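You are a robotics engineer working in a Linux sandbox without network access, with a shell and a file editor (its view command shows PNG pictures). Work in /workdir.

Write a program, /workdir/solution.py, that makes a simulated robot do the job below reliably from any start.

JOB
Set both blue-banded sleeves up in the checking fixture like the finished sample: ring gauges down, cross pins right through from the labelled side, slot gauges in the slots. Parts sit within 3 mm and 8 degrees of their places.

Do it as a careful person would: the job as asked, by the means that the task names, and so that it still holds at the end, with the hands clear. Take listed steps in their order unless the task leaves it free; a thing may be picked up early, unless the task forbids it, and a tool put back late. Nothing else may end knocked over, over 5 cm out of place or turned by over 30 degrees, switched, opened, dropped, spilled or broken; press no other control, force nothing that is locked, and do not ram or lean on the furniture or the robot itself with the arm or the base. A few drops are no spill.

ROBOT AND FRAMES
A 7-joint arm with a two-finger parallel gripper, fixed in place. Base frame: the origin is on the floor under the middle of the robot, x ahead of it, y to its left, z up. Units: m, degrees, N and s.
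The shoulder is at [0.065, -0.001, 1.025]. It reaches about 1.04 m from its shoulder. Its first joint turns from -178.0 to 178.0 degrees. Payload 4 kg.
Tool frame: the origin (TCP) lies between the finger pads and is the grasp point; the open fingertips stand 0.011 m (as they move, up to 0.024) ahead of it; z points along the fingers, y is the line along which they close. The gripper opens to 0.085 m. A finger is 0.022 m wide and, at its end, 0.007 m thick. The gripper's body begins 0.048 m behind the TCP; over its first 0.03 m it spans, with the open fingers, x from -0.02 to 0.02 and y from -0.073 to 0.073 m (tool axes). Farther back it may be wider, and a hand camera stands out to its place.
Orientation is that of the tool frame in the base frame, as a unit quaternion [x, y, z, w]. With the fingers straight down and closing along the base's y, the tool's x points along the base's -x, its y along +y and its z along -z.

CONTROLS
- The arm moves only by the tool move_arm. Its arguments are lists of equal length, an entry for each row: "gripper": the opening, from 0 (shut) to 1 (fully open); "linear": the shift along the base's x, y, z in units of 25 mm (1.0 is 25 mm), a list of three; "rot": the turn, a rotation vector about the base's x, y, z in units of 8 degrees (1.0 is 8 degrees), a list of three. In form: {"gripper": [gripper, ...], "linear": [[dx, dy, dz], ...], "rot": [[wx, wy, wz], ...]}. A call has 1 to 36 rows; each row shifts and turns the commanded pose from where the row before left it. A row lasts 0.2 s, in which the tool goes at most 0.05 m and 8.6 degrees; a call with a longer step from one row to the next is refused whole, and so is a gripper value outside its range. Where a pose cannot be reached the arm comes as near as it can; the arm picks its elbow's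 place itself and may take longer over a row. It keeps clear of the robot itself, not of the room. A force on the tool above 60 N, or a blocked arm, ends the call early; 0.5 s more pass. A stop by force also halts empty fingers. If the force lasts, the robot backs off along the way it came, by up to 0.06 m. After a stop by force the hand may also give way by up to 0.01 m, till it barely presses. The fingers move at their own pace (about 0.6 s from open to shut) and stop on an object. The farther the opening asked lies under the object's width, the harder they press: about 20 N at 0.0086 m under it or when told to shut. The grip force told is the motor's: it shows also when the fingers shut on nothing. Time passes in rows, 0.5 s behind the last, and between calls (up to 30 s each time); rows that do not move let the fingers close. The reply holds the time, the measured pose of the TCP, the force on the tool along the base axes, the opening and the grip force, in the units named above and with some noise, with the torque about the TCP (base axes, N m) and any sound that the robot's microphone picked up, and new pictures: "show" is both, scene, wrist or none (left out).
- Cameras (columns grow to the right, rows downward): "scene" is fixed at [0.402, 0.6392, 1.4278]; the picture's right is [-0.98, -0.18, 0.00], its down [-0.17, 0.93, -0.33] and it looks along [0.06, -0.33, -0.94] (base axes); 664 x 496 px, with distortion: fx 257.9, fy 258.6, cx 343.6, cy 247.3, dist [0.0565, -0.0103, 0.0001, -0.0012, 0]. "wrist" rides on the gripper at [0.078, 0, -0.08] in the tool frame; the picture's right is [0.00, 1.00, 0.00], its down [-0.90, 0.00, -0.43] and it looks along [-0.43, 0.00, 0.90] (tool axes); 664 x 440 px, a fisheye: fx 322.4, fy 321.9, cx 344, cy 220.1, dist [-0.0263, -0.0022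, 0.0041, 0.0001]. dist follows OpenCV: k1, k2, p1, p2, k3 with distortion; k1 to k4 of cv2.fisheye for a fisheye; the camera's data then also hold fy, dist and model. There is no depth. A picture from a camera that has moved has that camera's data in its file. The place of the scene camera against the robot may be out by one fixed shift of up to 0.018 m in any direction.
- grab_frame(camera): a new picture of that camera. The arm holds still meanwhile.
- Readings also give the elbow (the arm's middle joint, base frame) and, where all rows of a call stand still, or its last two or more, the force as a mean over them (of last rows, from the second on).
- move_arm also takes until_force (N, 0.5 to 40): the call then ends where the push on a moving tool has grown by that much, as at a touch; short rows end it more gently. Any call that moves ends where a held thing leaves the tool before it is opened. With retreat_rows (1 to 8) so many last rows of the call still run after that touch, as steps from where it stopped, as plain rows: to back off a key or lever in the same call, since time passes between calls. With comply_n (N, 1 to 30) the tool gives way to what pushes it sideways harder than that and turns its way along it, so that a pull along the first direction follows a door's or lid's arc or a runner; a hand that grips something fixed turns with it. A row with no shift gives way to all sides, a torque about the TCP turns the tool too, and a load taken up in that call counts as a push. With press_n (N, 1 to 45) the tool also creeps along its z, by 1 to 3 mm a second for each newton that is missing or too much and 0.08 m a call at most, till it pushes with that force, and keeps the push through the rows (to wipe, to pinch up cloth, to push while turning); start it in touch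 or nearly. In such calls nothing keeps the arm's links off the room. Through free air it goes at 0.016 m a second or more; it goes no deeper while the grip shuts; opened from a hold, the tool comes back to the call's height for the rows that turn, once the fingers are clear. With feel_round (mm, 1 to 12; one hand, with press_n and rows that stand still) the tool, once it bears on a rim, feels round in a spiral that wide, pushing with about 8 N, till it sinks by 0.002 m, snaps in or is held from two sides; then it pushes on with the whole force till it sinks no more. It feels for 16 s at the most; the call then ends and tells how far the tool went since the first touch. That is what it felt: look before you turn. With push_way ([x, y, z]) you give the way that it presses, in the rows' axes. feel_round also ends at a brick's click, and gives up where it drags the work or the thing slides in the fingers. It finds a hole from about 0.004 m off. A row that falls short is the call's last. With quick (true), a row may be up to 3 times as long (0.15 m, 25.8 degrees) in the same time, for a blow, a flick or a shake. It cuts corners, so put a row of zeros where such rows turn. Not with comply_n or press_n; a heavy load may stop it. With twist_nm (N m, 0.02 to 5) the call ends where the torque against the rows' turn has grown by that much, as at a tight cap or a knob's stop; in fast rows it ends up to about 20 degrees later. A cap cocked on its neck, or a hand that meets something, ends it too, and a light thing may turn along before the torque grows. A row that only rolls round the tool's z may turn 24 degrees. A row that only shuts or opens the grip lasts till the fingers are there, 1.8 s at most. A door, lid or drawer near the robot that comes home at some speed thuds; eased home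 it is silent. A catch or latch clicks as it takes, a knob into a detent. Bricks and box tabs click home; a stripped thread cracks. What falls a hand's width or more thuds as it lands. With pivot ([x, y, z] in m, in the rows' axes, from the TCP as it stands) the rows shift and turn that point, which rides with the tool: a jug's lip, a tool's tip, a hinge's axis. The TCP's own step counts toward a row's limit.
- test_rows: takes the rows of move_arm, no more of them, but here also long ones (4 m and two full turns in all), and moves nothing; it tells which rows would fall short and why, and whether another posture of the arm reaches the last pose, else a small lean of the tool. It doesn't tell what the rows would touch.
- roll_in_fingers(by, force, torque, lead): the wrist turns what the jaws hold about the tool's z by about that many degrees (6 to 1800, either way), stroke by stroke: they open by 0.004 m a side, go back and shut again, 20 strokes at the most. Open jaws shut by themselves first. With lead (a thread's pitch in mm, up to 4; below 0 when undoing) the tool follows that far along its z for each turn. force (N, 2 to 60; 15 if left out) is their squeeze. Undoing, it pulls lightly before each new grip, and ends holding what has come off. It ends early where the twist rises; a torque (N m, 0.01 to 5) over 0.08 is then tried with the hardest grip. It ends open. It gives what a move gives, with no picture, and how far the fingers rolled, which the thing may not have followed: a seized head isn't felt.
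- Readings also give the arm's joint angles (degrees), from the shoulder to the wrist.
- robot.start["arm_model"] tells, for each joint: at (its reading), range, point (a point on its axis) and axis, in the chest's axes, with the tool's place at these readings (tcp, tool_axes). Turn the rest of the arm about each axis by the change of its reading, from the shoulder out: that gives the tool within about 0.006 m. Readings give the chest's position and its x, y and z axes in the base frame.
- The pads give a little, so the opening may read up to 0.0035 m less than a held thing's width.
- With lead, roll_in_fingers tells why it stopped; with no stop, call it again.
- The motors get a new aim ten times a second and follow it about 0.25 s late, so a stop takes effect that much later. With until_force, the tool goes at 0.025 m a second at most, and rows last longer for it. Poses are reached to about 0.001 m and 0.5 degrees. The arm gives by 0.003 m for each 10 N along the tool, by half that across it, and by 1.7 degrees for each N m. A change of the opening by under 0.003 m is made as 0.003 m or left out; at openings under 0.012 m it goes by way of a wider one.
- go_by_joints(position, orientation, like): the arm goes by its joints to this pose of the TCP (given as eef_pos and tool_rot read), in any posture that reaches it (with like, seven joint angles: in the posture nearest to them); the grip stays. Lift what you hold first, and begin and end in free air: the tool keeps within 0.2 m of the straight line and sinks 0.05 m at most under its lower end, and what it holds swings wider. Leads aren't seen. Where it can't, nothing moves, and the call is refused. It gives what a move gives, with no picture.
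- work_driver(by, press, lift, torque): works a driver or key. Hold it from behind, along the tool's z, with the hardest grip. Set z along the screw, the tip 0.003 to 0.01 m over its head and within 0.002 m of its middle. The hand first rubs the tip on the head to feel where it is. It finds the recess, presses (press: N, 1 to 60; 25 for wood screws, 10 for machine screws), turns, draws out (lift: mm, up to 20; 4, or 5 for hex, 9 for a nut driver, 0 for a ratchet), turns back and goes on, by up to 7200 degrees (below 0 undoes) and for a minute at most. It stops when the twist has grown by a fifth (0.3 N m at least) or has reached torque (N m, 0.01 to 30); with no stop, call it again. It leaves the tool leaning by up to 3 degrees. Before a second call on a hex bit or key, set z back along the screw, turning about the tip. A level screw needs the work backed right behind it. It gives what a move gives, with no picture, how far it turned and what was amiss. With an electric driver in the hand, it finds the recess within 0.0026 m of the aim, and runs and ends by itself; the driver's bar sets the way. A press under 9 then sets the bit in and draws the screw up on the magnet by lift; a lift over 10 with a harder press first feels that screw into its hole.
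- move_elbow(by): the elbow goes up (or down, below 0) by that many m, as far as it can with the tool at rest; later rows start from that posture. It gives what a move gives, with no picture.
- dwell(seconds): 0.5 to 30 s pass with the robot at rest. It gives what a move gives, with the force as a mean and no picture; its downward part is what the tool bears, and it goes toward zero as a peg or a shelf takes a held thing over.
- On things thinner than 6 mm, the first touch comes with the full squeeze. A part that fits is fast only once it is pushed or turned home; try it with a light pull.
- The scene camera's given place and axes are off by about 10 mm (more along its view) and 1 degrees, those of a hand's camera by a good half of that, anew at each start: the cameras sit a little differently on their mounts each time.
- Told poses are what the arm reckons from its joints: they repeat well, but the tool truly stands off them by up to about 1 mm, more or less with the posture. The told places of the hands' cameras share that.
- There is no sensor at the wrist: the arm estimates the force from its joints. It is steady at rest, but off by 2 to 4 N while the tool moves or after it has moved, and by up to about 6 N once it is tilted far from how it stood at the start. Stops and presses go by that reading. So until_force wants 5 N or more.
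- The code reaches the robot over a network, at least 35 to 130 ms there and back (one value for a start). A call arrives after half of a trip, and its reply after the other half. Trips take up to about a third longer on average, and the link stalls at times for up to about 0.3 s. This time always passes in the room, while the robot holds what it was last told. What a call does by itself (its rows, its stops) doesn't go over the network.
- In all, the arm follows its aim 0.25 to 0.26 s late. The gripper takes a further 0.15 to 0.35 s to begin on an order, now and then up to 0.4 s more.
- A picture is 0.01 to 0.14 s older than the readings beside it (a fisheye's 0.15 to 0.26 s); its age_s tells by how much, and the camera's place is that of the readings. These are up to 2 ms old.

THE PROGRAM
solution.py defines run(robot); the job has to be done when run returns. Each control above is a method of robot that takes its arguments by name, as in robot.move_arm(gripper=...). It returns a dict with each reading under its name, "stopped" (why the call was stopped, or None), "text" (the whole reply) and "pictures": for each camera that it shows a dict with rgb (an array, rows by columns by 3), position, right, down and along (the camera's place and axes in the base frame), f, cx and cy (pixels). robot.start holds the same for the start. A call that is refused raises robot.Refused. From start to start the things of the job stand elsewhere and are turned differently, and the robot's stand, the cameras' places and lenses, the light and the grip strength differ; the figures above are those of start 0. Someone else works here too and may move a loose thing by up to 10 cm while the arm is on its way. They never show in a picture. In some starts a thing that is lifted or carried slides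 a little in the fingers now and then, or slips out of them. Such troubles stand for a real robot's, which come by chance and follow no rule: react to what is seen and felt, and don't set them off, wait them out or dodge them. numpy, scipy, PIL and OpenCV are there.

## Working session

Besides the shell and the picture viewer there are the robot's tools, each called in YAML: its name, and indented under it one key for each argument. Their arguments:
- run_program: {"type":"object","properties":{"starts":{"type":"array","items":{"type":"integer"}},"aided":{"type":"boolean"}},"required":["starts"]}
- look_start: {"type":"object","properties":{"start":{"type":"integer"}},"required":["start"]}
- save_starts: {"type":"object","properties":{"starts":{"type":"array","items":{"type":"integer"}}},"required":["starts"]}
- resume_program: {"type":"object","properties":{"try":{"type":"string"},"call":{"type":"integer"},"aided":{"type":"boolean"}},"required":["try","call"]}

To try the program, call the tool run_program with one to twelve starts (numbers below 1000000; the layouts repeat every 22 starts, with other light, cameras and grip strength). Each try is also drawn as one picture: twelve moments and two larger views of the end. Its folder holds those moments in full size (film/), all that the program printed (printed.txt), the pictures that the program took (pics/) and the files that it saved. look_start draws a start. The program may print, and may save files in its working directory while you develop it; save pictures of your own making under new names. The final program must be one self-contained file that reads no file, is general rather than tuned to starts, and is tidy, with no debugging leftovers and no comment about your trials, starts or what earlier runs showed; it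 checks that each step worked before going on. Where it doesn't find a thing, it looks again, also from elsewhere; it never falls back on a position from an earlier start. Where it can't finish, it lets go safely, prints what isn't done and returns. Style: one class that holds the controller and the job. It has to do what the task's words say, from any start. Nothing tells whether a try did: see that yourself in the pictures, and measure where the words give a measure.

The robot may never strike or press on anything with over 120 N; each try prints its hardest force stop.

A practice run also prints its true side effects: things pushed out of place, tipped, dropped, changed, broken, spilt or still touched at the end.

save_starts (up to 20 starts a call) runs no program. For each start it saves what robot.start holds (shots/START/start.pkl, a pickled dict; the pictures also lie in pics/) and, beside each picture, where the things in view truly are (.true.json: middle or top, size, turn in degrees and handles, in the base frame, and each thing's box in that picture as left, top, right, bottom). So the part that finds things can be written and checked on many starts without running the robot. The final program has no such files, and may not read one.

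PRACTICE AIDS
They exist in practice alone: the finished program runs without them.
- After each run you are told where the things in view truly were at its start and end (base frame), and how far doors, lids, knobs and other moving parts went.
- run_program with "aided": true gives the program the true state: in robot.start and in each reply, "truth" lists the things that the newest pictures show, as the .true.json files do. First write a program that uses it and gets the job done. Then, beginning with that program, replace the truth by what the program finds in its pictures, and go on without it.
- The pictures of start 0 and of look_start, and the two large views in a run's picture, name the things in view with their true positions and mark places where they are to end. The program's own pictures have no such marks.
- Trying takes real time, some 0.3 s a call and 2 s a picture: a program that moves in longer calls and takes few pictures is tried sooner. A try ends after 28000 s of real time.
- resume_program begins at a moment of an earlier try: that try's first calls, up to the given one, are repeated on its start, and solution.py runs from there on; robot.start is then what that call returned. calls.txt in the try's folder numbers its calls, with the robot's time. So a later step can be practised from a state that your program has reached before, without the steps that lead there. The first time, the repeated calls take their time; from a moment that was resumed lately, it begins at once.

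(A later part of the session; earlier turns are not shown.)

run_program:
  starts: [20,21,60,61,62,63,66,67,68,69,70,71]

```text
start 20: the program ran to its end; ended at 402 s after 192 calls; force stops 0; side effects: none; picture: runs/027_start20/film.png
truly, at the start (base frame, m): ring gauge middle [0.685, -0.008, 0.744], turned -44.0 degrees; blue-banded sleeve middle [0.763, 0.073, 0.764], turned 63.0 degrees; cross pin middle [0.507, 0.0, 0.743], turned -109.0 degrees; slot gauge middle [0.642, 0.093, 0.75], turned 21.0 degrees; ring gauge middle [0.629, -0.259, 0.744], turned -164.0 degrees; blue-banded sleeve middle [0.401, -0.171, 0.764], turned -132.0 degrees; cross pin middle [0.476, -0.079, 0.743], turned -98.0 degrees; slot gauge middle [0.318, -0.194, 0.75], turned 142.0 degrees; checking fixture middle [0.58, -0.127, 0.768], turned -135.0 degrees
truly, at the end (base frame, m): ring gauge middle [0.616, -0.092, 0.76], turned -43.0 degrees; blue-banded sleeve middle [0.616, -0.092, 0.78], turned 44.0 degrees; cross pin middle [0.604, -0.081, 0.788], turned -136.0 degrees; slot gauge middle [0.616, -0.092, 0.817], turned -47.0 degrees; ring gauge middle [0.545, -0.163, 0.76], turned -164.0 degrees; blue-banded sleeve middle [0.545, -0.163, 0.78], turned -135.0 degrees; cross pin middle [0.534, -0.152, 0.788], turned -135.0 degrees; slot gauge middle [0.545, -0.163, 0.817], turned -135.0 degrees; checking fixture middle [0.58, -0.127, 0.768], turned -135.0 degrees; bore plug middle [0.527, -0.385, 0.753], turned 135.0 degrees; bore plug middle [0.566, -0.375, 0.753], turned 135.0 degrees; pulse button middle [0.67, -0.398, 0.81], slid to -0.0 (shut 0.0, open 0.004)
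truly, parts that move: pulse button slides from 0 (shut) to 4 (open) mm: -0 at the start, -0 to -0 on the way, -0 at the end; demagnetiser power switch turns from 0 (shut) to 60 (open) degrees: 0 at the start, 0 to 0 on the way, 0 at the end; vice jaw slides from 0 (shut) to 36 (open) mm: 0 at the start, 0 to 0 on the way, 0 at the end; vice crank turns from 0 (shut) to 3240 (open) degrees: 0 at the start, 0 to 0 on the way, 0 at the end; comparator head slides from 0 (shut) to 42 (open) mm: 0.3 at the start, 0.3 to 0.3 on the way, 0.3 at the end
Both sleeves are set up.

start 21: the program ran to its end; ended at 451 s after 197 calls; force stops 0; side effects: none; picture: runs/027_start21/film.png
truly, at the start (base frame, m): ring gauge middle [0.34, -0.521, 0.744], turned -139.0 degrees; blue-banded sleeve middle [0.289, -0.309, 0.764], turned 118.0 degrees; cross pin middle [0.087, -0.468, 0.743], turned 18.0 degrees; slot gauge middle [0.199, -0.284, 0.75], turned -148.0 degrees; ring gauge middle [0.209, -0.677, 0.744], turned 147.0 degrees; blue-banded sleeve middle [0.025, -0.785, 0.764], turned -69.0 degrees; cross pin middle [0.013, -0.632, 0.743], turned 78.0 degrees; slot gauge middle [-0.059, -0.726, 0.75], turned -149.0 degrees; checking fixture middle [0.156, -0.552, 0.768], turned -135.0 degrees
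truly, at the end (base frame, m): ring gauge middle [0.191, -0.517, 0.76], turned -139.0 degrees; blue-banded sleeve middle [0.191, -0.516, 0.78], turned 47.0 degrees; cross pin middle [0.18, -0.506, 0.788], turned -133.0 degrees; slot gauge middle [0.192, -0.516, 0.817], turned -134.0 degrees; ring gauge middle [0.12, -0.587, 0.76], turned 146.0 degrees; blue-banded sleeve middle [0.121, -0.587, 0.78], turned -136.0 degrees; cross pin middle [0.11, -0.576, 0.788], turned -136.0 degrees; slot gauge middle [0.121, -0.587, 0.817], turned -138.0 degrees; checking fixture middle [0.156, -0.552, 0.768], turned -135.0 degrees; bore plug middle [0.103, -0.81, 0.753], turned 135.0 degrees; bore plug middle [0.141, -0.799, 0.753], turned 135.0 degrees; pulse button middle [0.245, -0.822, 0.81], slid to -0.0 (shut 0.0, open 0.004)
truly, parts that move: vice crank turns from 0 (shut) to 3240 (open) degrees: 0 at the start, 0 to 0 on the way, 0 at the end; vice jaw slides from 0 (shut) to 36 (open) mm: 0 at the start, 0 to 0 on the way, 0 at the end; pulse button slides from 0 (shut) to 4 (open) mm: -0 at the start, -0 to -0 on the way, -0 at the end; demagnetiser power switch turns from 0 (shut) to 60 (open) degrees: 0 at the start, 0 to 0 on the way, 0 at the end; comparator head slides from 0 (shut) to 42 (open) mm: 0.3 at the start, 0.3 to 0.3 on the way, 0.3 at the end; comparator power button slides from 0 (shut) to 4 (open) mm: -0 at the start, -0 to -0 on the way, -0 at the end
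Trouble: a sleeve was not gripped properly.
Both sleeves are set up.

start 60: the program ran to its end; ended at 425 s after 203 calls; force stops 0; side effects: none; picture: runs/027_start60/film.png
truly, at the start (base frame, m): ring gauge middle [0.531, 0.429, 0.744], turned 41.0 degrees; blue-banded sleeve middle [0.483, 0.566, 0.764], turned -102.0 degrees; cross pin middle [0.489, 0.283, 0.743], turned 89.0 degrees; slot gauge middle [0.42, 0.452, 0.75], turned 95.0 degrees; ring gauge middle [0.603, 0.188, 0.744], turned -177.0 degrees; blue-banded sleeve middle [0.743, 0.091, 0.764], turned 81.0 degrees; cross pin middle [0.652, 0.133, 0.743], turned -42.0 degrees; slot gauge middle [0.761, 0.013, 0.75], turned -7.0 degrees; checking fixture middle [0.622, 0.297, 0.768], turned -45.0 degrees; glued sample middle [0.368, 0.566, 0.784], turned -45.0 degrees
truly, at the end (base frame, m): ring gauge middle [0.587, 0.333, 0.76], turned 42.0 degrees; blue-banded sleeve middle [0.587, 0.333, 0.78], turned 134.0 degrees; cross pin middle [0.576, 0.321, 0.788], turned -45.0 degrees; slot gauge middle [0.587, 0.333, 0.817], turned 134.0 degrees; ring gauge middle [0.658, 0.262, 0.76], turned -177.0 degrees; blue-banded sleeve middle [0.658, 0.262, 0.78], turned 134.0 degrees; cross pin middle [0.647, 0.251, 0.788], turned -45.0 degrees; slot gauge middle [0.658, 0.262, 0.817], turned 44.0 degrees; checking fixture middle [0.622, 0.297, 0.768], turned -45.0 degrees; bore plug middle [0.88, 0.244, 0.753], turned -135.0 degrees; bore plug middle [0.87, 0.283, 0.753], turned -135.0 degrees; pulse button middle [0.893, 0.387, 0.81], slid to -0.0 (shut 0.0, open 0.004)
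truly, parts that move: pulse button slides from 0 (shut) to 4 (open) mm: -0 at the start, -0 to -0 on the way, -0 at the end; demagnetiser power switch turns from 0 (shut) to 60 (open) degrees: 0 at the start, 0 to 0 on the way, 0 at the end; vice jaw slides from 0 (shut) to 36 (open) mm: 0 at the start, 0 to 0 on the way, 0 at the end; vice crank turns from 0 (shut) to 3240 (open) degrees: 0 at the start, 0 to 0 on the way, 0 at the end; comparator head slides from 0 (shut) to 42 (open) mm: 0.3 at the start, 0.3 to 0.3 on the way, 0.3 at the end
Trouble: a slot gauge slipped out of the fingers.
Both sleeves are set up.

start 61: the program ran to its end; ended at 447 s after 218 calls; force stops 0; side effects: none; picture: runs/027_start61/film.png
truly, at the start (base frame, m): ring gauge middle [0.583, 0.397, 0.744], turned -83.0 degrees; blue-banded sleeve middle [0.563, 0.502, 0.764], turned -111.0 degrees; cross pin middle [0.522, 0.18, 0.743], turned -64.0 degrees; slot gauge middle [0.501, 0.367, 0.75], turned 148.0 degrees; ring gauge middle [0.723, 0.144, 0.744], turned 28.0 degrees; blue-banded sleeve middle [0.805, 0.173, 0.764], turned 141.0 degrees; cross pin middle [0.563, 0.089, 0.743], turned 39.0 degrees; slot gauge middle [0.696, 0.039, 0.75], turned -123.0 degrees
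truly, at the end (base frame, m): ring gauge middle [0.552, 0.297, 0.76], turned -84.0 degrees; blue-banded sleeve middle [0.552, 0.297, 0.78], turned -45.0 degrees; cross pin middle [0.541, 0.287, 0.788], turned -46.0 degrees; slot gauge middle [0.552, 0.297, 0.817], turned -137.0 degrees; ring gauge middle [0.622, 0.226, 0.76], turned 28.0 degrees; blue-banded sleeve middle [0.623, 0.227, 0.78], turned 136.0 degrees; cross pin middle [0.612, 0.215, 0.788], turned -43.0 degrees; slot gauge middle [0.623, 0.227, 0.817], turned -43.0 degrees; checking fixture middle [0.587, 0.262, 0.768], turned -45.0 degrees; bore plug middle [0.845, 0.209, 0.753], turned -135.0 degrees; bore plug middle [0.834, 0.248, 0.753], turned -135.0 degrees; pulse button middle [0.858, 0.352, 0.81], slid to -0.0 (shut 0.0, open 0.004)
truly, parts that move: pulse button slides from 0 (shut) to 4 (open) mm: -0 at the start, -0 to -0 on the way, -0 at the end; demagnetiser power switch turns from 0 (shut) to 60 (open) degrees: 0 at the start, 0 to 0 on the way, 0 at the end; vice jaw slides from 0 (shut) to 36 (open) mm: 0 at the start, 0 to 0 on the way, 0 at the end; vice crank turns from 0 (shut) to 3240 (open) degrees: 0 at the start, 0 to 0 on the way, 0 at the end; comparator head slides from 0 (shut) to 42 (open) mm: 0.3 at the start, 0.3 to 0.3 on the way, 0.3 at the end
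Trouble: a sleeve was not gripped properly.
Both sleeves are set up.

start 62: the program ran to its end; ended at 448 s after 211 calls; force stops 0; side effects: none; picture: runs/027_start62/film.png
truly, at the start (base frame, m): ring gauge middle [0.46, 0.387, 0.744], turned 125.0 degrees; blue-banded sleeve middle [0.375, 0.453, 0.764], turned 96.0 degrees; cross pin middle [0.445, 0.288, 0.743], turned 16.0 degrees; slot gauge middle [0.36, 0.331, 0.75], turned -32.0 degrees; ring gauge middle [0.779, 0.324, 0.744], turned -34.0 degrees; blue-banded sleeve middle [0.774, 0.082, 0.764], turned 170.0 degrees; cross pin middle [0.5, 0.146, 0.743], turned 1.0 degrees; slot gauge middle [0.688, 0.011, 0.75], turned 162.0 degrees; glued sample middle [0.333, 0.531, 0.784], turned -45.0 degrees
truly, at the end (base frame, m): ring gauge middle [0.552, 0.298, 0.76], turned 125.0 degrees; blue-banded sleeve middle [0.552, 0.297, 0.78], turned 44.0 degrees; cross pin middle [0.541, 0.287, 0.788], turned -47.0 degrees; slot gauge middle [0.552, 0.297, 0.817], turned -46.0 degrees; ring gauge middle [0.622, 0.226, 0.76], turned 56.0 degrees; blue-banded sleeve middle [0.622, 0.227, 0.78], turned -134.0 degrees; cross pin middle [0.611, 0.215, 0.788], turned -45.0 degrees; slot gauge middle [0.622, 0.227, 0.817], turned -134.0 degrees; checking fixture middle [0.587, 0.262, 0.768], turned -45.0 degrees; bore plug middle [0.845, 0.209, 0.753], turned -135.0 degrees; bore plug middle [0.834, 0.247, 0.753], turned -135.0 degrees; pulse button middle [0.858, 0.351, 0.81], slid to -0.0 (shut 0.0, open 0.004)
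truly, parts that move: vice jaw slides from 0 (shut) to 36 (open) mm: 0 at the start, 0 to 0 on the way, 0 at the end; vice crank turns from 0 (shut) to 3240 (open) degrees: 0 at the start, 0 to 0 on the way, 0 at the end; pulse button slides from 0 (shut) to 4 (open) mm: -0 at the start, -0 to -0 on the way, -0 at the end; demagnetiser power switch turns from 0 (shut) to 60 (open) degrees: 0 at the start, 0 to 0 on the way, 0 at the end; comparator head slides from 0 (shut) to 42 (open) mm: 0.3 at the start, 0.3 to 0.3 on the way, 0.3 at the end; comparator power button slides from 0 (shut) to 4 (open) mm: -0 at the start, -0 to -0 on the way, -0 at the end
Both sleeves are set up.

start 63: the program ran to its end; ended at 604 s after 280 calls; force stops 0; side effects: none; picture: runs/027_start63/film.png
truly, at the start (base frame, m): ring gauge middle [0.63, 0.374, 0.744], turned -27.0 degrees; blue-banded sleeve middle [0.476, 0.423, 0.764], turned 67.0 degrees; cross pin middle [0.479, 0.229, 0.743], turned -180.0 degrees; slot gauge middle [0.42, 0.354, 0.75], turned -8.0 degrees; ring gauge middle [0.745, 0.063, 0.744], turned -102.0 degrees; blue-banded sleeve middle [0.907, 0.02, 0.764], turned -162.0 degrees; cross pin middle [0.674, -0.017, 0.743], turned 121.0 degrees; slot gauge middle [0.856, -0.072, 0.75], turned 84.0 degrees; checking fixture middle [0.622, 0.226, 0.768], turned -45.0 degrees
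truly, at the end (base frame, m): ring gauge middle [0.588, 0.263, 0.76], turned -27.0 degrees; blue-banded sleeve middle [0.588, 0.263, 0.78], turned 44.0 degrees; cross pin middle [0.576, 0.252, 0.788], turned -48.0 degrees; slot gauge middle [0.588, 0.263, 0.817], turned -47.0 degrees; ring gauge middle [0.659, 0.192, 0.76], turned -103.0 degrees; blue-banded sleeve middle [0.658, 0.192, 0.78], turned 135.0 degrees; cross pin middle [0.648, 0.182, 0.788], turned -46.0 degrees; slot gauge middle [0.658, 0.191, 0.817], turned 135.0 degrees; checking fixture middle [0.623, 0.227, 0.768], turned -45.0 degrees; bore plug middle [0.88, 0.173, 0.753], turned -135.0 degrees; bore plug middle [0.87, 0.212, 0.753], turned -135.0 degrees; pulse button middle [0.893, 0.316, 0.81], slid to -0.0 (shut 0.0, open 0.004)
truly, parts that move: pulse button slides from 0 (shut) to 4 (open) mm: -0 at the start, -0 to -0 on the way, -0 at the end; vice jaw slides from 0 (shut) to 36 (open) mm: 0 at the start, 0 to 0 on the way, 0 at the end; demagnetiser power switch turns from 0 (shut) to 60 (open) degrees: 0 at the start, 0 to 0 on the way, 0 at the end; vice crank turns from 0 (shut) to 3240 (open) degrees: 0 at the start, 0 to 0 on the way, 0 at the end; comparator head slides from 0 (shut) to 42 (open) mm: 0.3 at the start, 0.3 to 0.3 on the way, 0.3 at the end; comparator power button slides from 0 (shut) to 4 (open) mm: -0 at the start, -0 to -0 on the way, -0 at the end; comparator zero button slides from 0 (shut) to 4 (open) mm: -0 at the start, -0 to -0 on the way, -0 at the end; parts scale tare button slides from 0 (shut) to 2 (open) mm: -0 at the start, -0 to -0 on the way, -0 at the end
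Trouble: a cross pin would not go in.
Trouble: a slot gauge slipped out of the fingers.
Both sleeves are set up.

start 66: the program ran to its end; ended at 426 s after 193 calls; force stops 0; side effects: none; picture: runs/027_start66/film.png
truly, at the start (base frame, m): ring gauge middle [0.498, 0.533, 0.744], turned -131.0 degrees; blue-banded sleeve middle [0.594, 0.659, 0.764], turned 119.0 degrees; cross pin middle [0.437, 0.398, 0.743], turned 143.0 degrees; slot gauge middle [0.413, 0.577, 0.75], turned 73.0 degrees; ring gauge middle [0.737, 0.265, 0.744], turned -157.0 degrees; blue-banded sleeve middle [0.446, 0.023, 0.764], turned 140.0 degrees; cross pin middle [0.468, 0.279, 0.743], turned 12.0 degrees; slot gauge middle [0.501, 0.118, 0.75], turned -57.0 degrees
truly, at the end (base frame, m): ring gauge middle [0.55, 0.42, 0.76], turned -132.0 degrees; blue-banded sleeve middle [0.55, 0.419, 0.78], turned 179.0 degrees; cross pin middle [0.535, 0.42, 0.788], turned -92.0 degrees; slot gauge middle [0.55, 0.419, 0.817], turned 88.0 degrees; ring gauge middle [0.55, 0.32, 0.76], turned -7.0 degrees; blue-banded sleeve middle [0.55, 0.32, 0.78], turned -179.0 degrees; cross pin middle [0.535, 0.319, 0.788], turned -88.0 degrees; slot gauge middle [0.55, 0.32, 0.817], turned 1.0 degrees; checking fixture middle [0.55, 0.37, 0.768], turned -90.0 degrees; bore plug middle [0.695, 0.15, 0.753], turned 180.0 degrees; bore plug middle [0.715, 0.185, 0.753], turned 180.0 degrees; pulse button middle [0.805, 0.242, 0.81], slid to -0.0 (shut 0.0, open 0.004)
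truly, parts that move: pulse button slides from 0 (shut) to 4 (open) mm: -0 at the start, -0 to -0 on the way, -0 at the end; demagnetiser power switch turns from 0 (shut) to 60 (open) degrees: 0 at the start, 0 to 0 on the way, 0 at the end; vice jaw slides from 0 (shut) to 36 (open) mm: 0 at the start, 0 to 0 on the way, 0 at the end; vice crank turns from 0 (shut) to 3240 (open) degrees: 0 at the start, 0 to 0 on the way, 0 at the end; comparator head slides from 0 (shut) to 42 (open) mm: 0.3 at the start, 0.3 to 0.3 on the way, 0.3 at the end; comparator power button slides from 0 (shut) to 4 (open) mm: -0 at the start, -0 to -0 on the way, -0 at the end; comparator zero button slides from 0 (shut) to 4 (open) mm: -0 at the start, -0 to -0 on the way, -0 at the end
Both sleeves are set up.

start 67: the program ran to its end; ended at 462 s after 218 calls; force stops 0; side effects: none; picture: runs/027_start67/film.png
truly, at the start (base frame, m): ring gauge middle [0.615, 0.433, 0.744], turned 42.0 degrees; blue-banded sleeve middle [0.37, 0.485, 0.764], turned 156.0 degrees; cross pin middle [0.495, 0.28, 0.743], turned 173.0 degrees; slot gauge middle [0.464, 0.403, 0.75], turned -146.0 degrees; ring gauge middle [0.683, 0.22, 0.744], turned 120.0 degrees; blue-banded sleeve middle [0.762, 0.051, 0.764], turned 88.0 degrees; cross pin middle [0.562, 0.147, 0.743], turned -145.0 degrees; slot gauge middle [0.656, 0.121, 0.75], turned -101.0 degrees; glued sample middle [0.333, 0.602, 0.784], turned -45.0 degrees
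truly, at the end (base frame, m): ring gauge middle [0.551, 0.367, 0.76], turned 53.0 degrees; blue-banded sleeve middle [0.551, 0.368, 0.78], turned 137.0 degrees; cross pin middle [0.542, 0.357, 0.788], turned -43.0 degrees; slot gauge middle [0.551, 0.368, 0.817], turned -133.0 degrees; ring gauge middle [0.622, 0.298, 0.76], turned 120.0 degrees; blue-banded sleeve middle [0.622, 0.297, 0.78], turned 136.0 degrees; cross pin middle [0.612, 0.286, 0.788], turned -44.0 degrees; slot gauge middle [0.622, 0.297, 0.817], turned -136.0 degrees; checking fixture middle [0.587, 0.332, 0.768], turned -45.0 degrees; bore plug middle [0.845, 0.279, 0.753], turned -135.0 degrees; bore plug middle [0.834, 0.318, 0.753], turned -135.0 degrees; pulse button middle [0.858, 0.422, 0.81], slid to -0.0 (shut 0.0, open 0.004)
truly, parts that move: vice jaw slides from 0 (shut) to 36 (open) mm: 0 at the start, 0 to 0 on the way, 0 at the end; vice crank turns from 0 (shut) to 3240 (open) degrees: 0 at the start, 0 to 0 on the way, 0 at the end; pulse button slides from 0 (shut) to 4 (open) mm: -0 at the start, -0 to -0 on the way, -0 at the end; demagnetiser power switch turns from 0 (shut) to 60 (open) degrees: 0 at the start, 0 to 0 on the way, 0 at the end; comparator head slides from 0 (shut) to 42 (open) mm: 0.3 at the start, 0.3 to 0.3 on the way, 0.3 at the end; comparator power button slides from 0 (shut) to 4 (open) mm: -0 at the start, -0 to -0 on the way, -0 at the end; parts scale tare button slides from 0 (shut) to 2 (open) mm: -0 at the start, -0 to -0 on the way, -0 at the end
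Trouble: a ring gauge was not gripped properly.
Both sleeves are set up.

start 68: the program ran to its end; ended at 665 s after 272 calls; force stops 0; side effects: none; picture: runs/027_start68/film.png
truly, at the start (base frame, m): ring gauge middle [0.616, 0.464, 0.744], turned -17.0 degrees; blue-banded sleeve middle [0.515, 0.639, 0.764], turned 15.0 degrees; cross pin middle [0.379, 0.543, 0.743], turned 113.0 degrees; slot gauge middle [0.367, 0.662, 0.75], turned -50.0 degrees; ring gauge middle [0.569, 0.263, 0.744], turned -50.0 degrees; blue-banded sleeve middle [0.529, 0.053, 0.764], turned 64.0 degrees; cross pin middle [0.326, 0.369, 0.743], turned 161.0 degrees; slot gauge middle [0.427, 0.093, 0.75], turned -45.0 degrees; setting master middle [0.61, -0.09, 0.765], turned 180.0 degrees; bore plug middle [0.595, 0.15, 0.753], turned 180.0 degrees; comparator head middle [0.813, 0.05, 0.922], slid to 0.0003 (shut 0.0, open 0.042); bore plug middle [0.615, 0.185, 0.753], turned 180.0 degrees; comparator power button middle [0.792, -0.056, 0.79], slid to -0.0 (shut 0.0, open 0.004); comparator zero button middle [0.792, -0.112, 0.79], slid to -0.0 (shut 0.0, open 0.004); parts scale tare button middle [0.599, -0.325, 0.754], slid to -0.0 (shut 0.0, open 0.002); parts scale middle [0.685, -0.27, 0.744], turned -90.0 degrees
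truly, at the end (base frame, m): ring gauge middle [0.451, 0.42, 0.76], turned -40.0 degrees; blue-banded sleeve middle [0.451, 0.42, 0.78], turned -92.0 degrees; cross pin middle [0.435, 0.32, 0.788], turned -91.0 degrees; slot gauge middle [0.451, 0.42, 0.817], turned -93.0 degrees; ring gauge middle [0.45, 0.321, 0.76], turned -50.0 degrees; blue-banded sleeve middle [0.45, 0.32, 0.78], turned 90.0 degrees; cross pin middle [0.435, 0.42, 0.788], turned -90.0 degrees; slot gauge middle [0.45, 0.32, 0.817], turned -2.0 degrees; checking fixture middle [0.45, 0.37, 0.768], turned -90.0 degrees; bore plug middle [0.595, 0.15, 0.753], turned 180.0 degrees; bore plug middle [0.615, 0.185, 0.753], turned 180.0 degrees; pulse button middle [0.705, 0.242, 0.81], slid to -0.0 (shut 0.0, open 0.004)
truly, parts that move: comparator head slides from 0 (shut) to 42 (open) mm: 0.3 at the start, 0.3 to 0.3 on the way, 0.3 at the end; comparator power button slides from 0 (shut) to 4 (open) mm: -0 at the start, -0 to -0 on the way, -0 at the end; comparator zero button slides from 0 (shut) to 4 (open) mm: -0 at the start, -0 to -0 on the way, -0 at the end; parts scale tare button slides from 0 (shut) to 2 (open) mm: -0 at the start, -0 to -0 on the way, -0 at the end; pulse button slides from 0 (shut) to 4 (open) mm: -0 at the start, -0 to -0 on the way, -0 at the end; demagnetiser power switch turns from 0 (shut) to 60 (open) degrees: 0 at the start, 0 to 0 on the way, 0 at the end; vice jaw slides from 0 (shut) to 36 (open) mm: 0 at the start, 0 to 0 on the way, 0 at the end; vice crank turns from 0 (shut) to 3240 (open) degrees: 0 at the start, 0 to 0 on the way, 0 at the end
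Trouble: a sleeve is no longer where it was.
Trouble: a ring gauge slipped out of the fingers.
Trouble: a slot gauge slipped out of the fingers.
Trouble: a slot gauge has to be taken another way.
Trouble: a slot gauge slipped out of the fingers.
Trouble: a slot gauge has to be taken another way.
Both sleeves are set up.

start 69: the program ran to its end; ended at 410 s after 179 calls; force stops 0; side effects: none; picture: runs/027_start69/film.png
truly, at the start (base frame, m): ring gauge middle [0.466, 0.553, 0.744], turned 39.0 degrees; blue-banded sleeve middle [0.318, 0.611, 0.764], turned 38.0 degrees; cross pin middle [0.475, 0.325, 0.743], turned 162.0 degrees; slot gauge middle [0.315, 0.474, 0.75], turned -78.0 degrees; ring gauge middle [0.663, 0.324, 0.744], turned -51.0 degrees; blue-banded sleeve middle [0.77, 0.229, 0.764], turned 64.0 degrees; cross pin middle [0.596, 0.255, 0.743], turned -19.0 degrees; slot gauge middle [0.676, 0.239, 0.75], turned -46.0 degrees; checking fixture middle [0.551, 0.439, 0.768], turned -45.0 degrees
truly, at the end (base frame, m): ring gauge middle [0.516, 0.474, 0.76], turned 38.0 degrees; blue-banded sleeve middle [0.517, 0.474, 0.78], turned 46.0 degrees; cross pin middle [0.506, 0.463, 0.788], turned -44.0 degrees; slot gauge middle [0.517, 0.474, 0.817], turned -43.0 degrees; ring gauge middle [0.587, 0.404, 0.76], turned -51.0 degrees; blue-banded sleeve middle [0.587, 0.404, 0.78], turned 45.0 degrees; cross pin middle [0.576, 0.392, 0.788], turned -44.0 degrees; slot gauge middle [0.587, 0.403, 0.817], turned -46.0 degrees; checking fixture middle [0.551, 0.439, 0.768], turned -45.0 degrees; bore plug middle [0.81, 0.386, 0.753], turned -135.0 degrees; bore plug middle [0.799, 0.424, 0.753], turned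 -135.0 degrees; pulse button middle [0.822, 0.528, 0.81], slid to -0.0 (shut 0.0, open 0.004)
truly, parts that move: pulse button slides from 0 (shut) to 4 (open) mm: -0 at the start, -0 to -0 on the way, -0 at the end; demagnetiser power switch turns from 0 (shut) to 60 (open) degrees: 0 at the start, 0 to 0 on the way, 0 at the end; vice jaw slides from 0 (shut) to 36 (open) mm: 0 at the start, 0 to 0 on the way, 0 at the end; vice crank turns from 0 (shut) to 3240 (open) degrees: 0 at the start, 0 to 0 on the way, 0 at the end; comparator head slides from 0 (shut) to 42 (open) mm: 0.3 at the start, 0.3 to 0.3 on the way, 0.3 at the end; comparator power button slides from 0 (shut) to 4 (open) mm: -0 at the start, -0 to -0 on the way, -0 at the end; parts scale tare button slides from 0 (shut) to 2 (open) mm: -0 at the start, -0 to -0 on the way, -0 at the end; comparator zero button slides from 0 (shut) to 4 (open) mm: -0 at the start, -0 to -0 on the way, -0 at the end
Trouble: a sleeve is no longer where it was.
Both sleeves are set up.

start 70: the program ran to its end; ended at 522 s after 226 calls; force stops 0; side effects: none; picture: runs/027_start70/film.png
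truly, at the start (base frame, m): ring gauge middle [0.435, 0.306, 0.744], turned -41.0 degrees; blue-banded sleeve middle [0.488, 0.483, 0.764], turned -82.0 degrees; cross pin middle [0.507, 0.197, 0.743], turned -27.0 degrees; slot gauge middle [0.343, 0.36, 0.75], turned -86.0 degrees; ring gauge middle [0.774, 0.134, 0.744], turned -21.0 degrees; blue-banded sleeve middle [0.867, -0.028, 0.764], turned -107.0 degrees; cross pin middle [0.617, 0.054, 0.743], turned -145.0 degrees; slot gauge middle [0.768, -0.088, 0.75], turned 133.0 degrees; checking fixture middle [0.622, 0.226, 0.768], turned -45.0 degrees
truly, at the end (base frame, m): ring gauge middle [0.588, 0.262, 0.76], turned -41.0 degrees; blue-banded sleeve middle [0.587, 0.262, 0.78], turned -44.0 degrees; cross pin middle [0.576, 0.251, 0.788], turned -45.0 degrees; slot gauge middle [0.587, 0.262, 0.817], turned -43.0 degrees; ring gauge middle [0.658, 0.192, 0.76], turned -18.0 degrees; blue-banded sleeve middle [0.658, 0.191, 0.78], turned -46.0 degrees; cross pin middle [0.647, 0.18, 0.788], turned -46.0 degrees; slot gauge middle [0.658, 0.191, 0.817], turned 133.0 degrees; checking fixture middle [0.622, 0.226, 0.768], turned -45.0 degrees; bore plug middle [0.88, 0.173, 0.753], turned -135.0 degrees; bore plug middle [0.87, 0.212, 0.753], turned -135.0 degrees; pulse button middle [0.893, 0.316, 0.81], slid to -0.0 (shut 0.0, open 0.004)
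truly, parts that move: pulse button slides from 0 (shut) to 4 (open) mm: -0 at the start, -0 to -0 on the way, -0 at the end; vice jaw slides from 0 (shut) to 36 (open) mm: 0 at the start, 0 to 0 on the way, 0 at the end; demagnetiser power switch turns from 0 (shut) to 60 (open) degrees: 0 at the start, 0 to 0 on the way, 0 at the end; vice crank turns from 0 (shut) to 3240 (open) degrees: 0 at the start, 0 to 0 on the way, 0 at the end; comparator head slides from 0 (shut) to 42 (open) mm: 0.3 at the start, 0.3 to 0.3 on the way, 0.3 at the end; comparator power button slides from 0 (shut) to 4 (open) mm: -0 at the start, -0 to -0 on the way, -0 at the end; comparator zero button slides from 0 (shut) to 4 (open) mm: -0 at the start, -0 to -0 on the way, -0 at the end; parts scale tare button slides from 0 (shut) to 2 (open) mm: -0 at the start, -0 to -0 on the way, -0 at the end
Trouble: a cross pin slipped out of the fingers.
Trouble: a cross pin slipped out of the fingers.
Trouble: a cross pin had to be drawn clear.
Trouble: a cross pin was not gripped properly.
Both sleeves are set up.

start 71: the program ran to its end; ended at 389 s after 186 calls; force stops 0; side effects: none; picture: runs/027_start71/film.png
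truly, at the start (base frame, m): ring gauge middle [0.426, 0.585, 0.744], turned -158.0 degrees; blue-banded sleeve middle [0.353, 0.635, 0.764], turned -126.0 degrees; cross pin middle [0.411, 0.481, 0.743], turned 46.0 degrees; slot gauge middle [0.383, 0.427, 0.75], turned 67.0 degrees; ring gauge middle [0.758, 0.325, 0.744], turned 55.0 degrees; blue-banded sleeve middle [0.633, 0.273, 0.764], turned -127.0 degrees; cross pin middle [0.513, 0.328, 0.743], turned -42.0 degrees; slot gauge middle [0.578, 0.245, 0.75], turned 47.0 degrees; glued sample middle [0.297, 0.708, 0.784], turned -45.0 degrees
truly, at the end (base frame, m): ring gauge middle [0.517, 0.475, 0.76], turned -158.0 degrees; blue-banded sleeve middle [0.517, 0.474, 0.78], turned -136.0 degrees; cross pin middle [0.506, 0.463, 0.788], turned -44.0 degrees; slot gauge middle [0.517, 0.474, 0.817], turned 133.0 degrees; ring gauge middle [0.588, 0.404, 0.76], turned 55.0 degrees; blue-banded sleeve middle [0.587, 0.404, 0.78], turned -134.0 degrees; cross pin middle [0.576, 0.392, 0.788], turned -44.0 degrees; slot gauge middle [0.587, 0.404, 0.817], turned 47.0 degrees; checking fixture middle [0.551, 0.439, 0.768], turned -45.0 degrees; bore plug middle [0.81, 0.386, 0.753], turned -135.0 degrees; bore plug middle [0.799, 0.424, 0.753], turned -135.0 degrees; pulse button middle [0.822, 0.528, 0.81], slid to -0.0 (shut 0.0, open 0.004)
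truly, parts that move: pulse button slides from 0 (shut) to 4 (open) mm: -0 at the start, -0 to -0 on the way, -0 at the end; demagnetiser power switch turns from 0 (shut) to 60 (open) degrees: 0 at the start, 0 to 0 on the way, 0 at the end; vice jaw slides from 0 (shut) to 36 (open) mm: 0 at the start, 0 to 0 on the way, 0 at the end; vice crank turns from 0 (shut) to 3240 (open) degrees: 0 at the start, 0 to 0 on the way, 0 at the end; comparator head slides from 0 (shut) to 42 (open) mm: 0.3 at the start, 0.3 to 0.3 on the way, 0.3 at the end
Both sleeves are set up.
```

View /workdir/runs/027_start20/film.png

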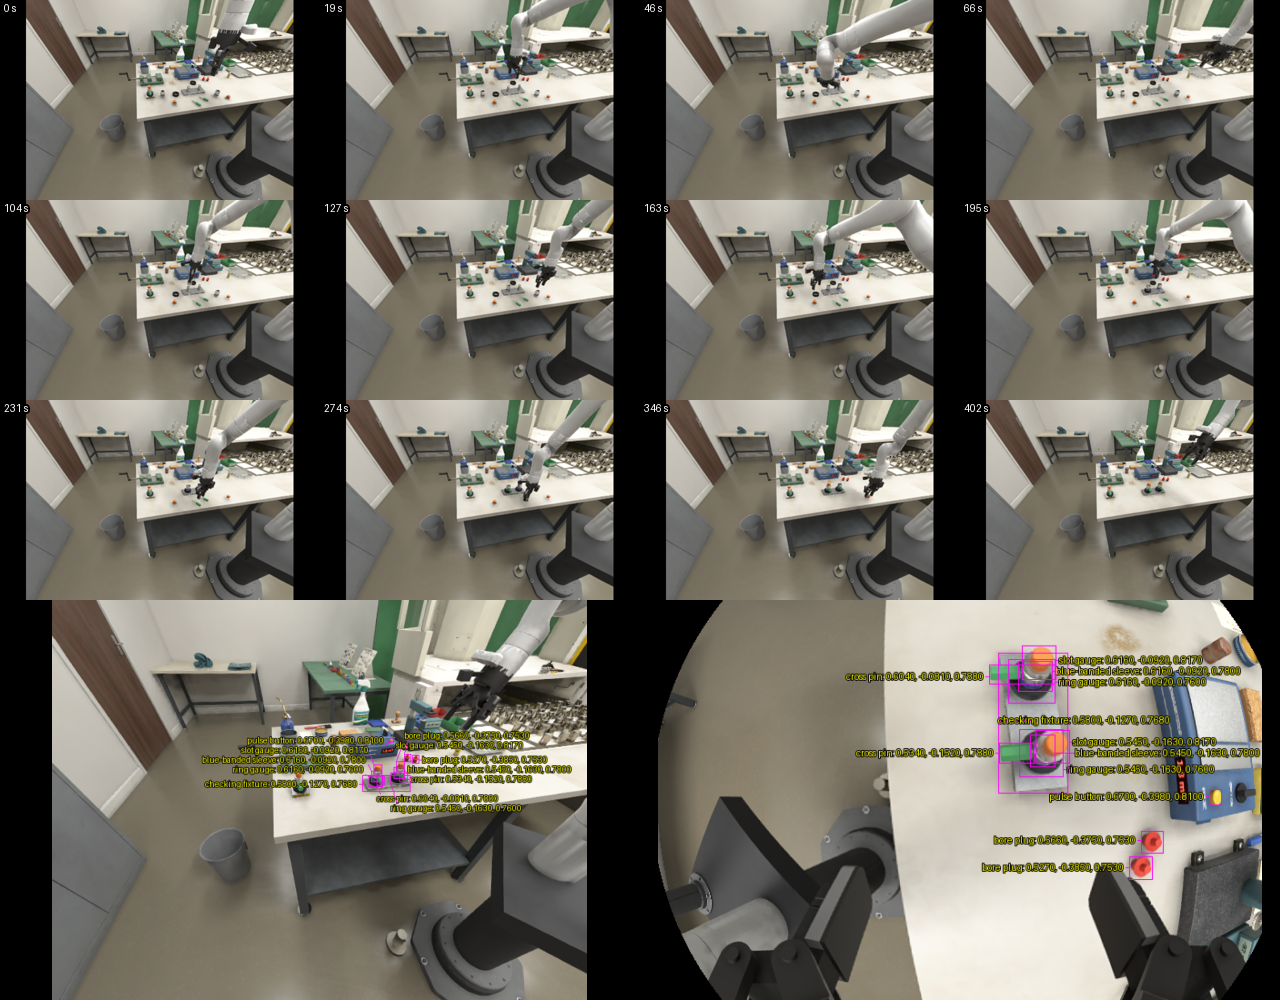

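```bash
cd /workdir; ls runs/027_start63 runs/027_start63/pics | head -20; ls runs/027_start63/pics | grep -c png; sed -n 95,200p runs/027_start63/calls.txt | cut -c1-130
```

```text
runs/027_start63:
calls.txt
film
film.png
pics
printed.txt
solution.py

runs/027_start63/pics:
000_scene.json
000_scene.png
000_wrist.json
000_wrist.png
003_wrist.json
003_wrist.png
006_wrist.json
006_wrist.png
009_wrist.json
009_wrist.png
014_wrist.json
91
95 241.6 s move_arm
96 244.1 s move_arm
97 245.1 s move_arm
98 247.4 s move_arm
99 248.3 s move_arm
100 249.3 s move_arm
101 250.2 s move_arm
102 252.4 s move_arm
103 253.3 s move_arm
104 255.9 s move_arm
105 257.6 s move_arm
106 258.5 s move_arm
107 265.5 s move_arm
108 266.4 s move_arm
109 269.1 s move_arm
110 270.1 s move_arm
111 271.0 s move_arm
112 272.0 s move_arm
113 274.1 s move_arm
114 275.1 s move_arm
115 277.6 s move_arm
116 279.2 s move_arm
117 280.2 s move_arm
118 285.8 s move_arm
119 286.7 s move_arm
120 289.3 s move_arm
121 291.5 s move_arm
122 292.4 s move_arm
123 294.8 s move_arm
124 296.3 s move_arm
125 297.2 s move_arm
126 301.8 s move_arm
127 302.8 s move_arm
128 304.8 s move_arm
129 305.8 s move_arm
130 306.7 s move_arm
131 308.9 s move_arm
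132 309.9 s move_arm
133 312.1 s move_arm
134 313.6 s move_arm
135 314.6 s move_arm
136 320.4 s move_arm
137 321.3 s move_arm
138 323.4 s move_arm
139 325.7 s move_arm
140 326.6 s move_arm
141 329.1 s move_arm
142 330.7 s move_arm
143 331.7 s move_arm
144 336.3 s move_arm
145 337.2 s move_arm
146 339.3 s move_arm
147 340.2 s move_arm
148 341.2 s move_arm
149 342.1 s move_arm
150 344.4 s move_arm
151 345.3 s move_arm
152 347.5 s move_arm
153 352.2 s move_arm
154 355.8 s move_arm
155 357.3 s move_arm
156 358.3 s move_arm
157 359.9 s move_arm
158 360.9 s move_arm
159 363.6 s move_arm
160 364.6 s move_arm
161 366.8 s move_arm
162 367.8 s move_arm
163 370.0 s move_arm
164 371.0 s move_arm
165 381.0 s move_arm
166 382.0 s move_arm
167 388.6 s move_arm
168 389.6 s move_arm
169 397.9 s move_arm
170 398.8 s move_arm
171 399.7 s move_arm
172 402.9 s move_arm
173 404.2 s move_arm
174 405.8 s move_arm
175 409.8 s move_arm
176 410.7 s move_arm
177 412.9 s move_arm
178 413.9 s move_arm
179 416.0 s move_arm
180 417.0 s move_arm
181 417.9 s move_arm
182 418.9 s move_arm
183 423.0 s move_arm
184 423.9 s move_arm
185 425.9 s move_arm
186 426.8 s move_arm
187 428.4 s move_arm
188 429.4 s move_arm
189 438.7 s move_arm
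190 439.6 s move_arm
191 440.5 s move_arm
192 443.9 s move_arm
193 445.2 s move_arm
194 446.9 s move_arm
195 454.1 s move_arm
196 455.1 s move_arm
197 457.6 s move_arm
198 458.5 s move_arm
199 461.0 s move_arm
200 465.1 s move_arm
```

```bash
cd /workdir && ls runs/027_start63/pics | grep wrist.png | tr '\n' ' '; python - <<'E'
import cv2,numpy as np,glob
fs=sorted(glob.glob('runs/027_start63/pics/*wrist.png'))
print(len(fs))
sel=fs[30:58]
ims=[]
for f in sel:
    a=cv2.imread(f)[170:410,224:464]; a=cv2.resize(a,(200,200),interpolation=cv2.INTER_AREA)
    cv2.putText(a,f[-13:-10],(3,15),0,0.5,(0,0,255),1); ims.append(a)
cv2.imwrite('v/a.png',np.vstack([np.hstack(ims[i:i+7]) for i in range(0,28,7)]))
E
```

```text
000_wrist.png 003_wrist.png 006_wrist.png 009_wrist.png 014_wrist.png 018_wrist.png 021_wrist.png 024_wrist.png 026_wrist.png 029_wrist.png 031_wrist.png 034_wrist.png 037_wrist.png 043_wrist.png 046_wrist.png 050_wrist.png 052_wrist.png 055_wrist.png 057_wrist.png 064_wrist.png 066_wrist.png 070_wrist.png 073_wrist.png 075_wrist.png 078_wrist.png 085_wrist.png 089_wrist.png 091_wrist.png 093_wrist.png 096_wrist.png 103_wrist.png 107_wrist.png 110_wrist.png 112_wrist.png 114_wrist.png 122_wrist.png 124_wrist.png 130_wrist.png 134_wrist.png 136_wrist.png 143_wrist.png 146_wrist.png 149_wrist.png 152_wrist.png 155_wrist.png 158_wrist.png 163_wrist.png 166_wrist.png 169_wrist.png 172_wrist.png 175_wrist.png 177_wrist.png 184_wrist.png 190_wrist.png 192_wrist.png 194_wrist.png 196_wrist.png 198_wrist.png 201_wrist.png 203_wrist.png 205_wrist.png 212_wrist.png 214_wrist.png 220_wrist.png 223_wrist.png 225_wrist.png 227_wrist.png 234_wrist.png 236_wrist.png 239_wrist.png 241_wrist.png 243_wrist.png 245_wrist.png 252_wrist.png 258_wrist.png 263_wrist.png 266_wrist.png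 268_wrist.png 270_wrist.png 277_wrist.png 280_wrist.png 282_wrist.png 284_wrist.png 290_wrist.png 297_wrist.png 313_wrist.png 315_wrist.png 317_wrist.png 320_wrist.png 322_wrist.png 90
```

View /workdir/v/a.png

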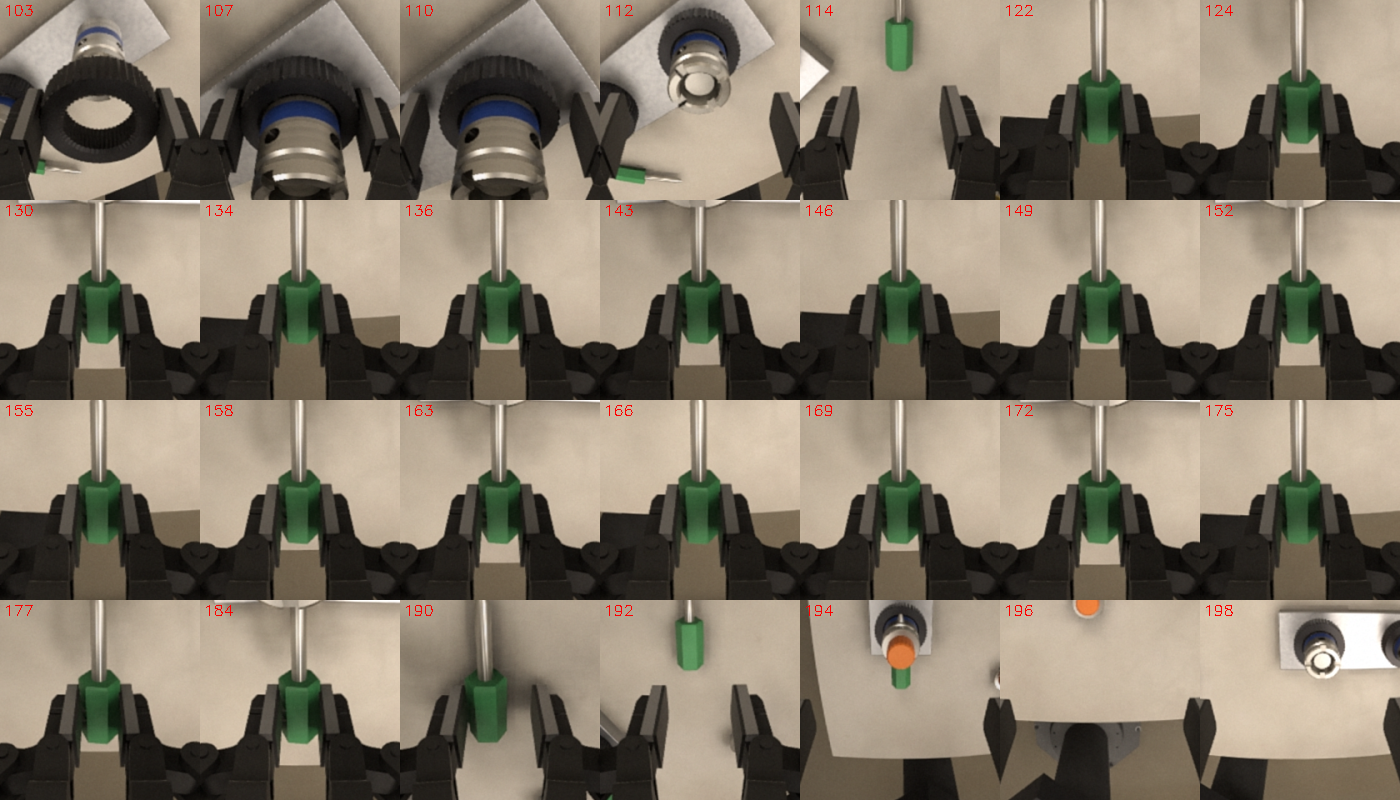

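```bash
cd /workdir && python - <<'E'
import cv2,numpy as np,glob
ims=[]
for n in (124,130,143,152,163,172,184,214):
    a=cv2.imread(f'runs/027_start63/pics/{n:03d}_wrist.png')[40:240,264:424]; a=cv2.resize(a,None,fx=2.2,fy=2.2,interpolation=cv2.INTER_CUBIC)
    cv2.putText(a,str(n),(3,15),0,0.5,(0,0,255),1); ims.append(a)
cv2.imwrite('v/a.png',np.vstack([np.hstack(ims[i:i+4]) for i in range(0,8,4)]))
E
cat runs/027_start63/pics/130_wrist.json
```

```text
{"position": [0.5886, 0.2631, 0.8817], "right": [0.7068, -0.7074, -0.0023], "down": [-0.6337, -0.6346, 0.4425], "along": [-0.3145, -0.3113, -0.8967], "f": 322.4, "cx": 344.0, "cy": 220.1, "fy": 321.9, "dist": [-0.0263, -0.0022, 0.0041, 0.0001], "model": "fisheye", "age_s": 0.182}
```

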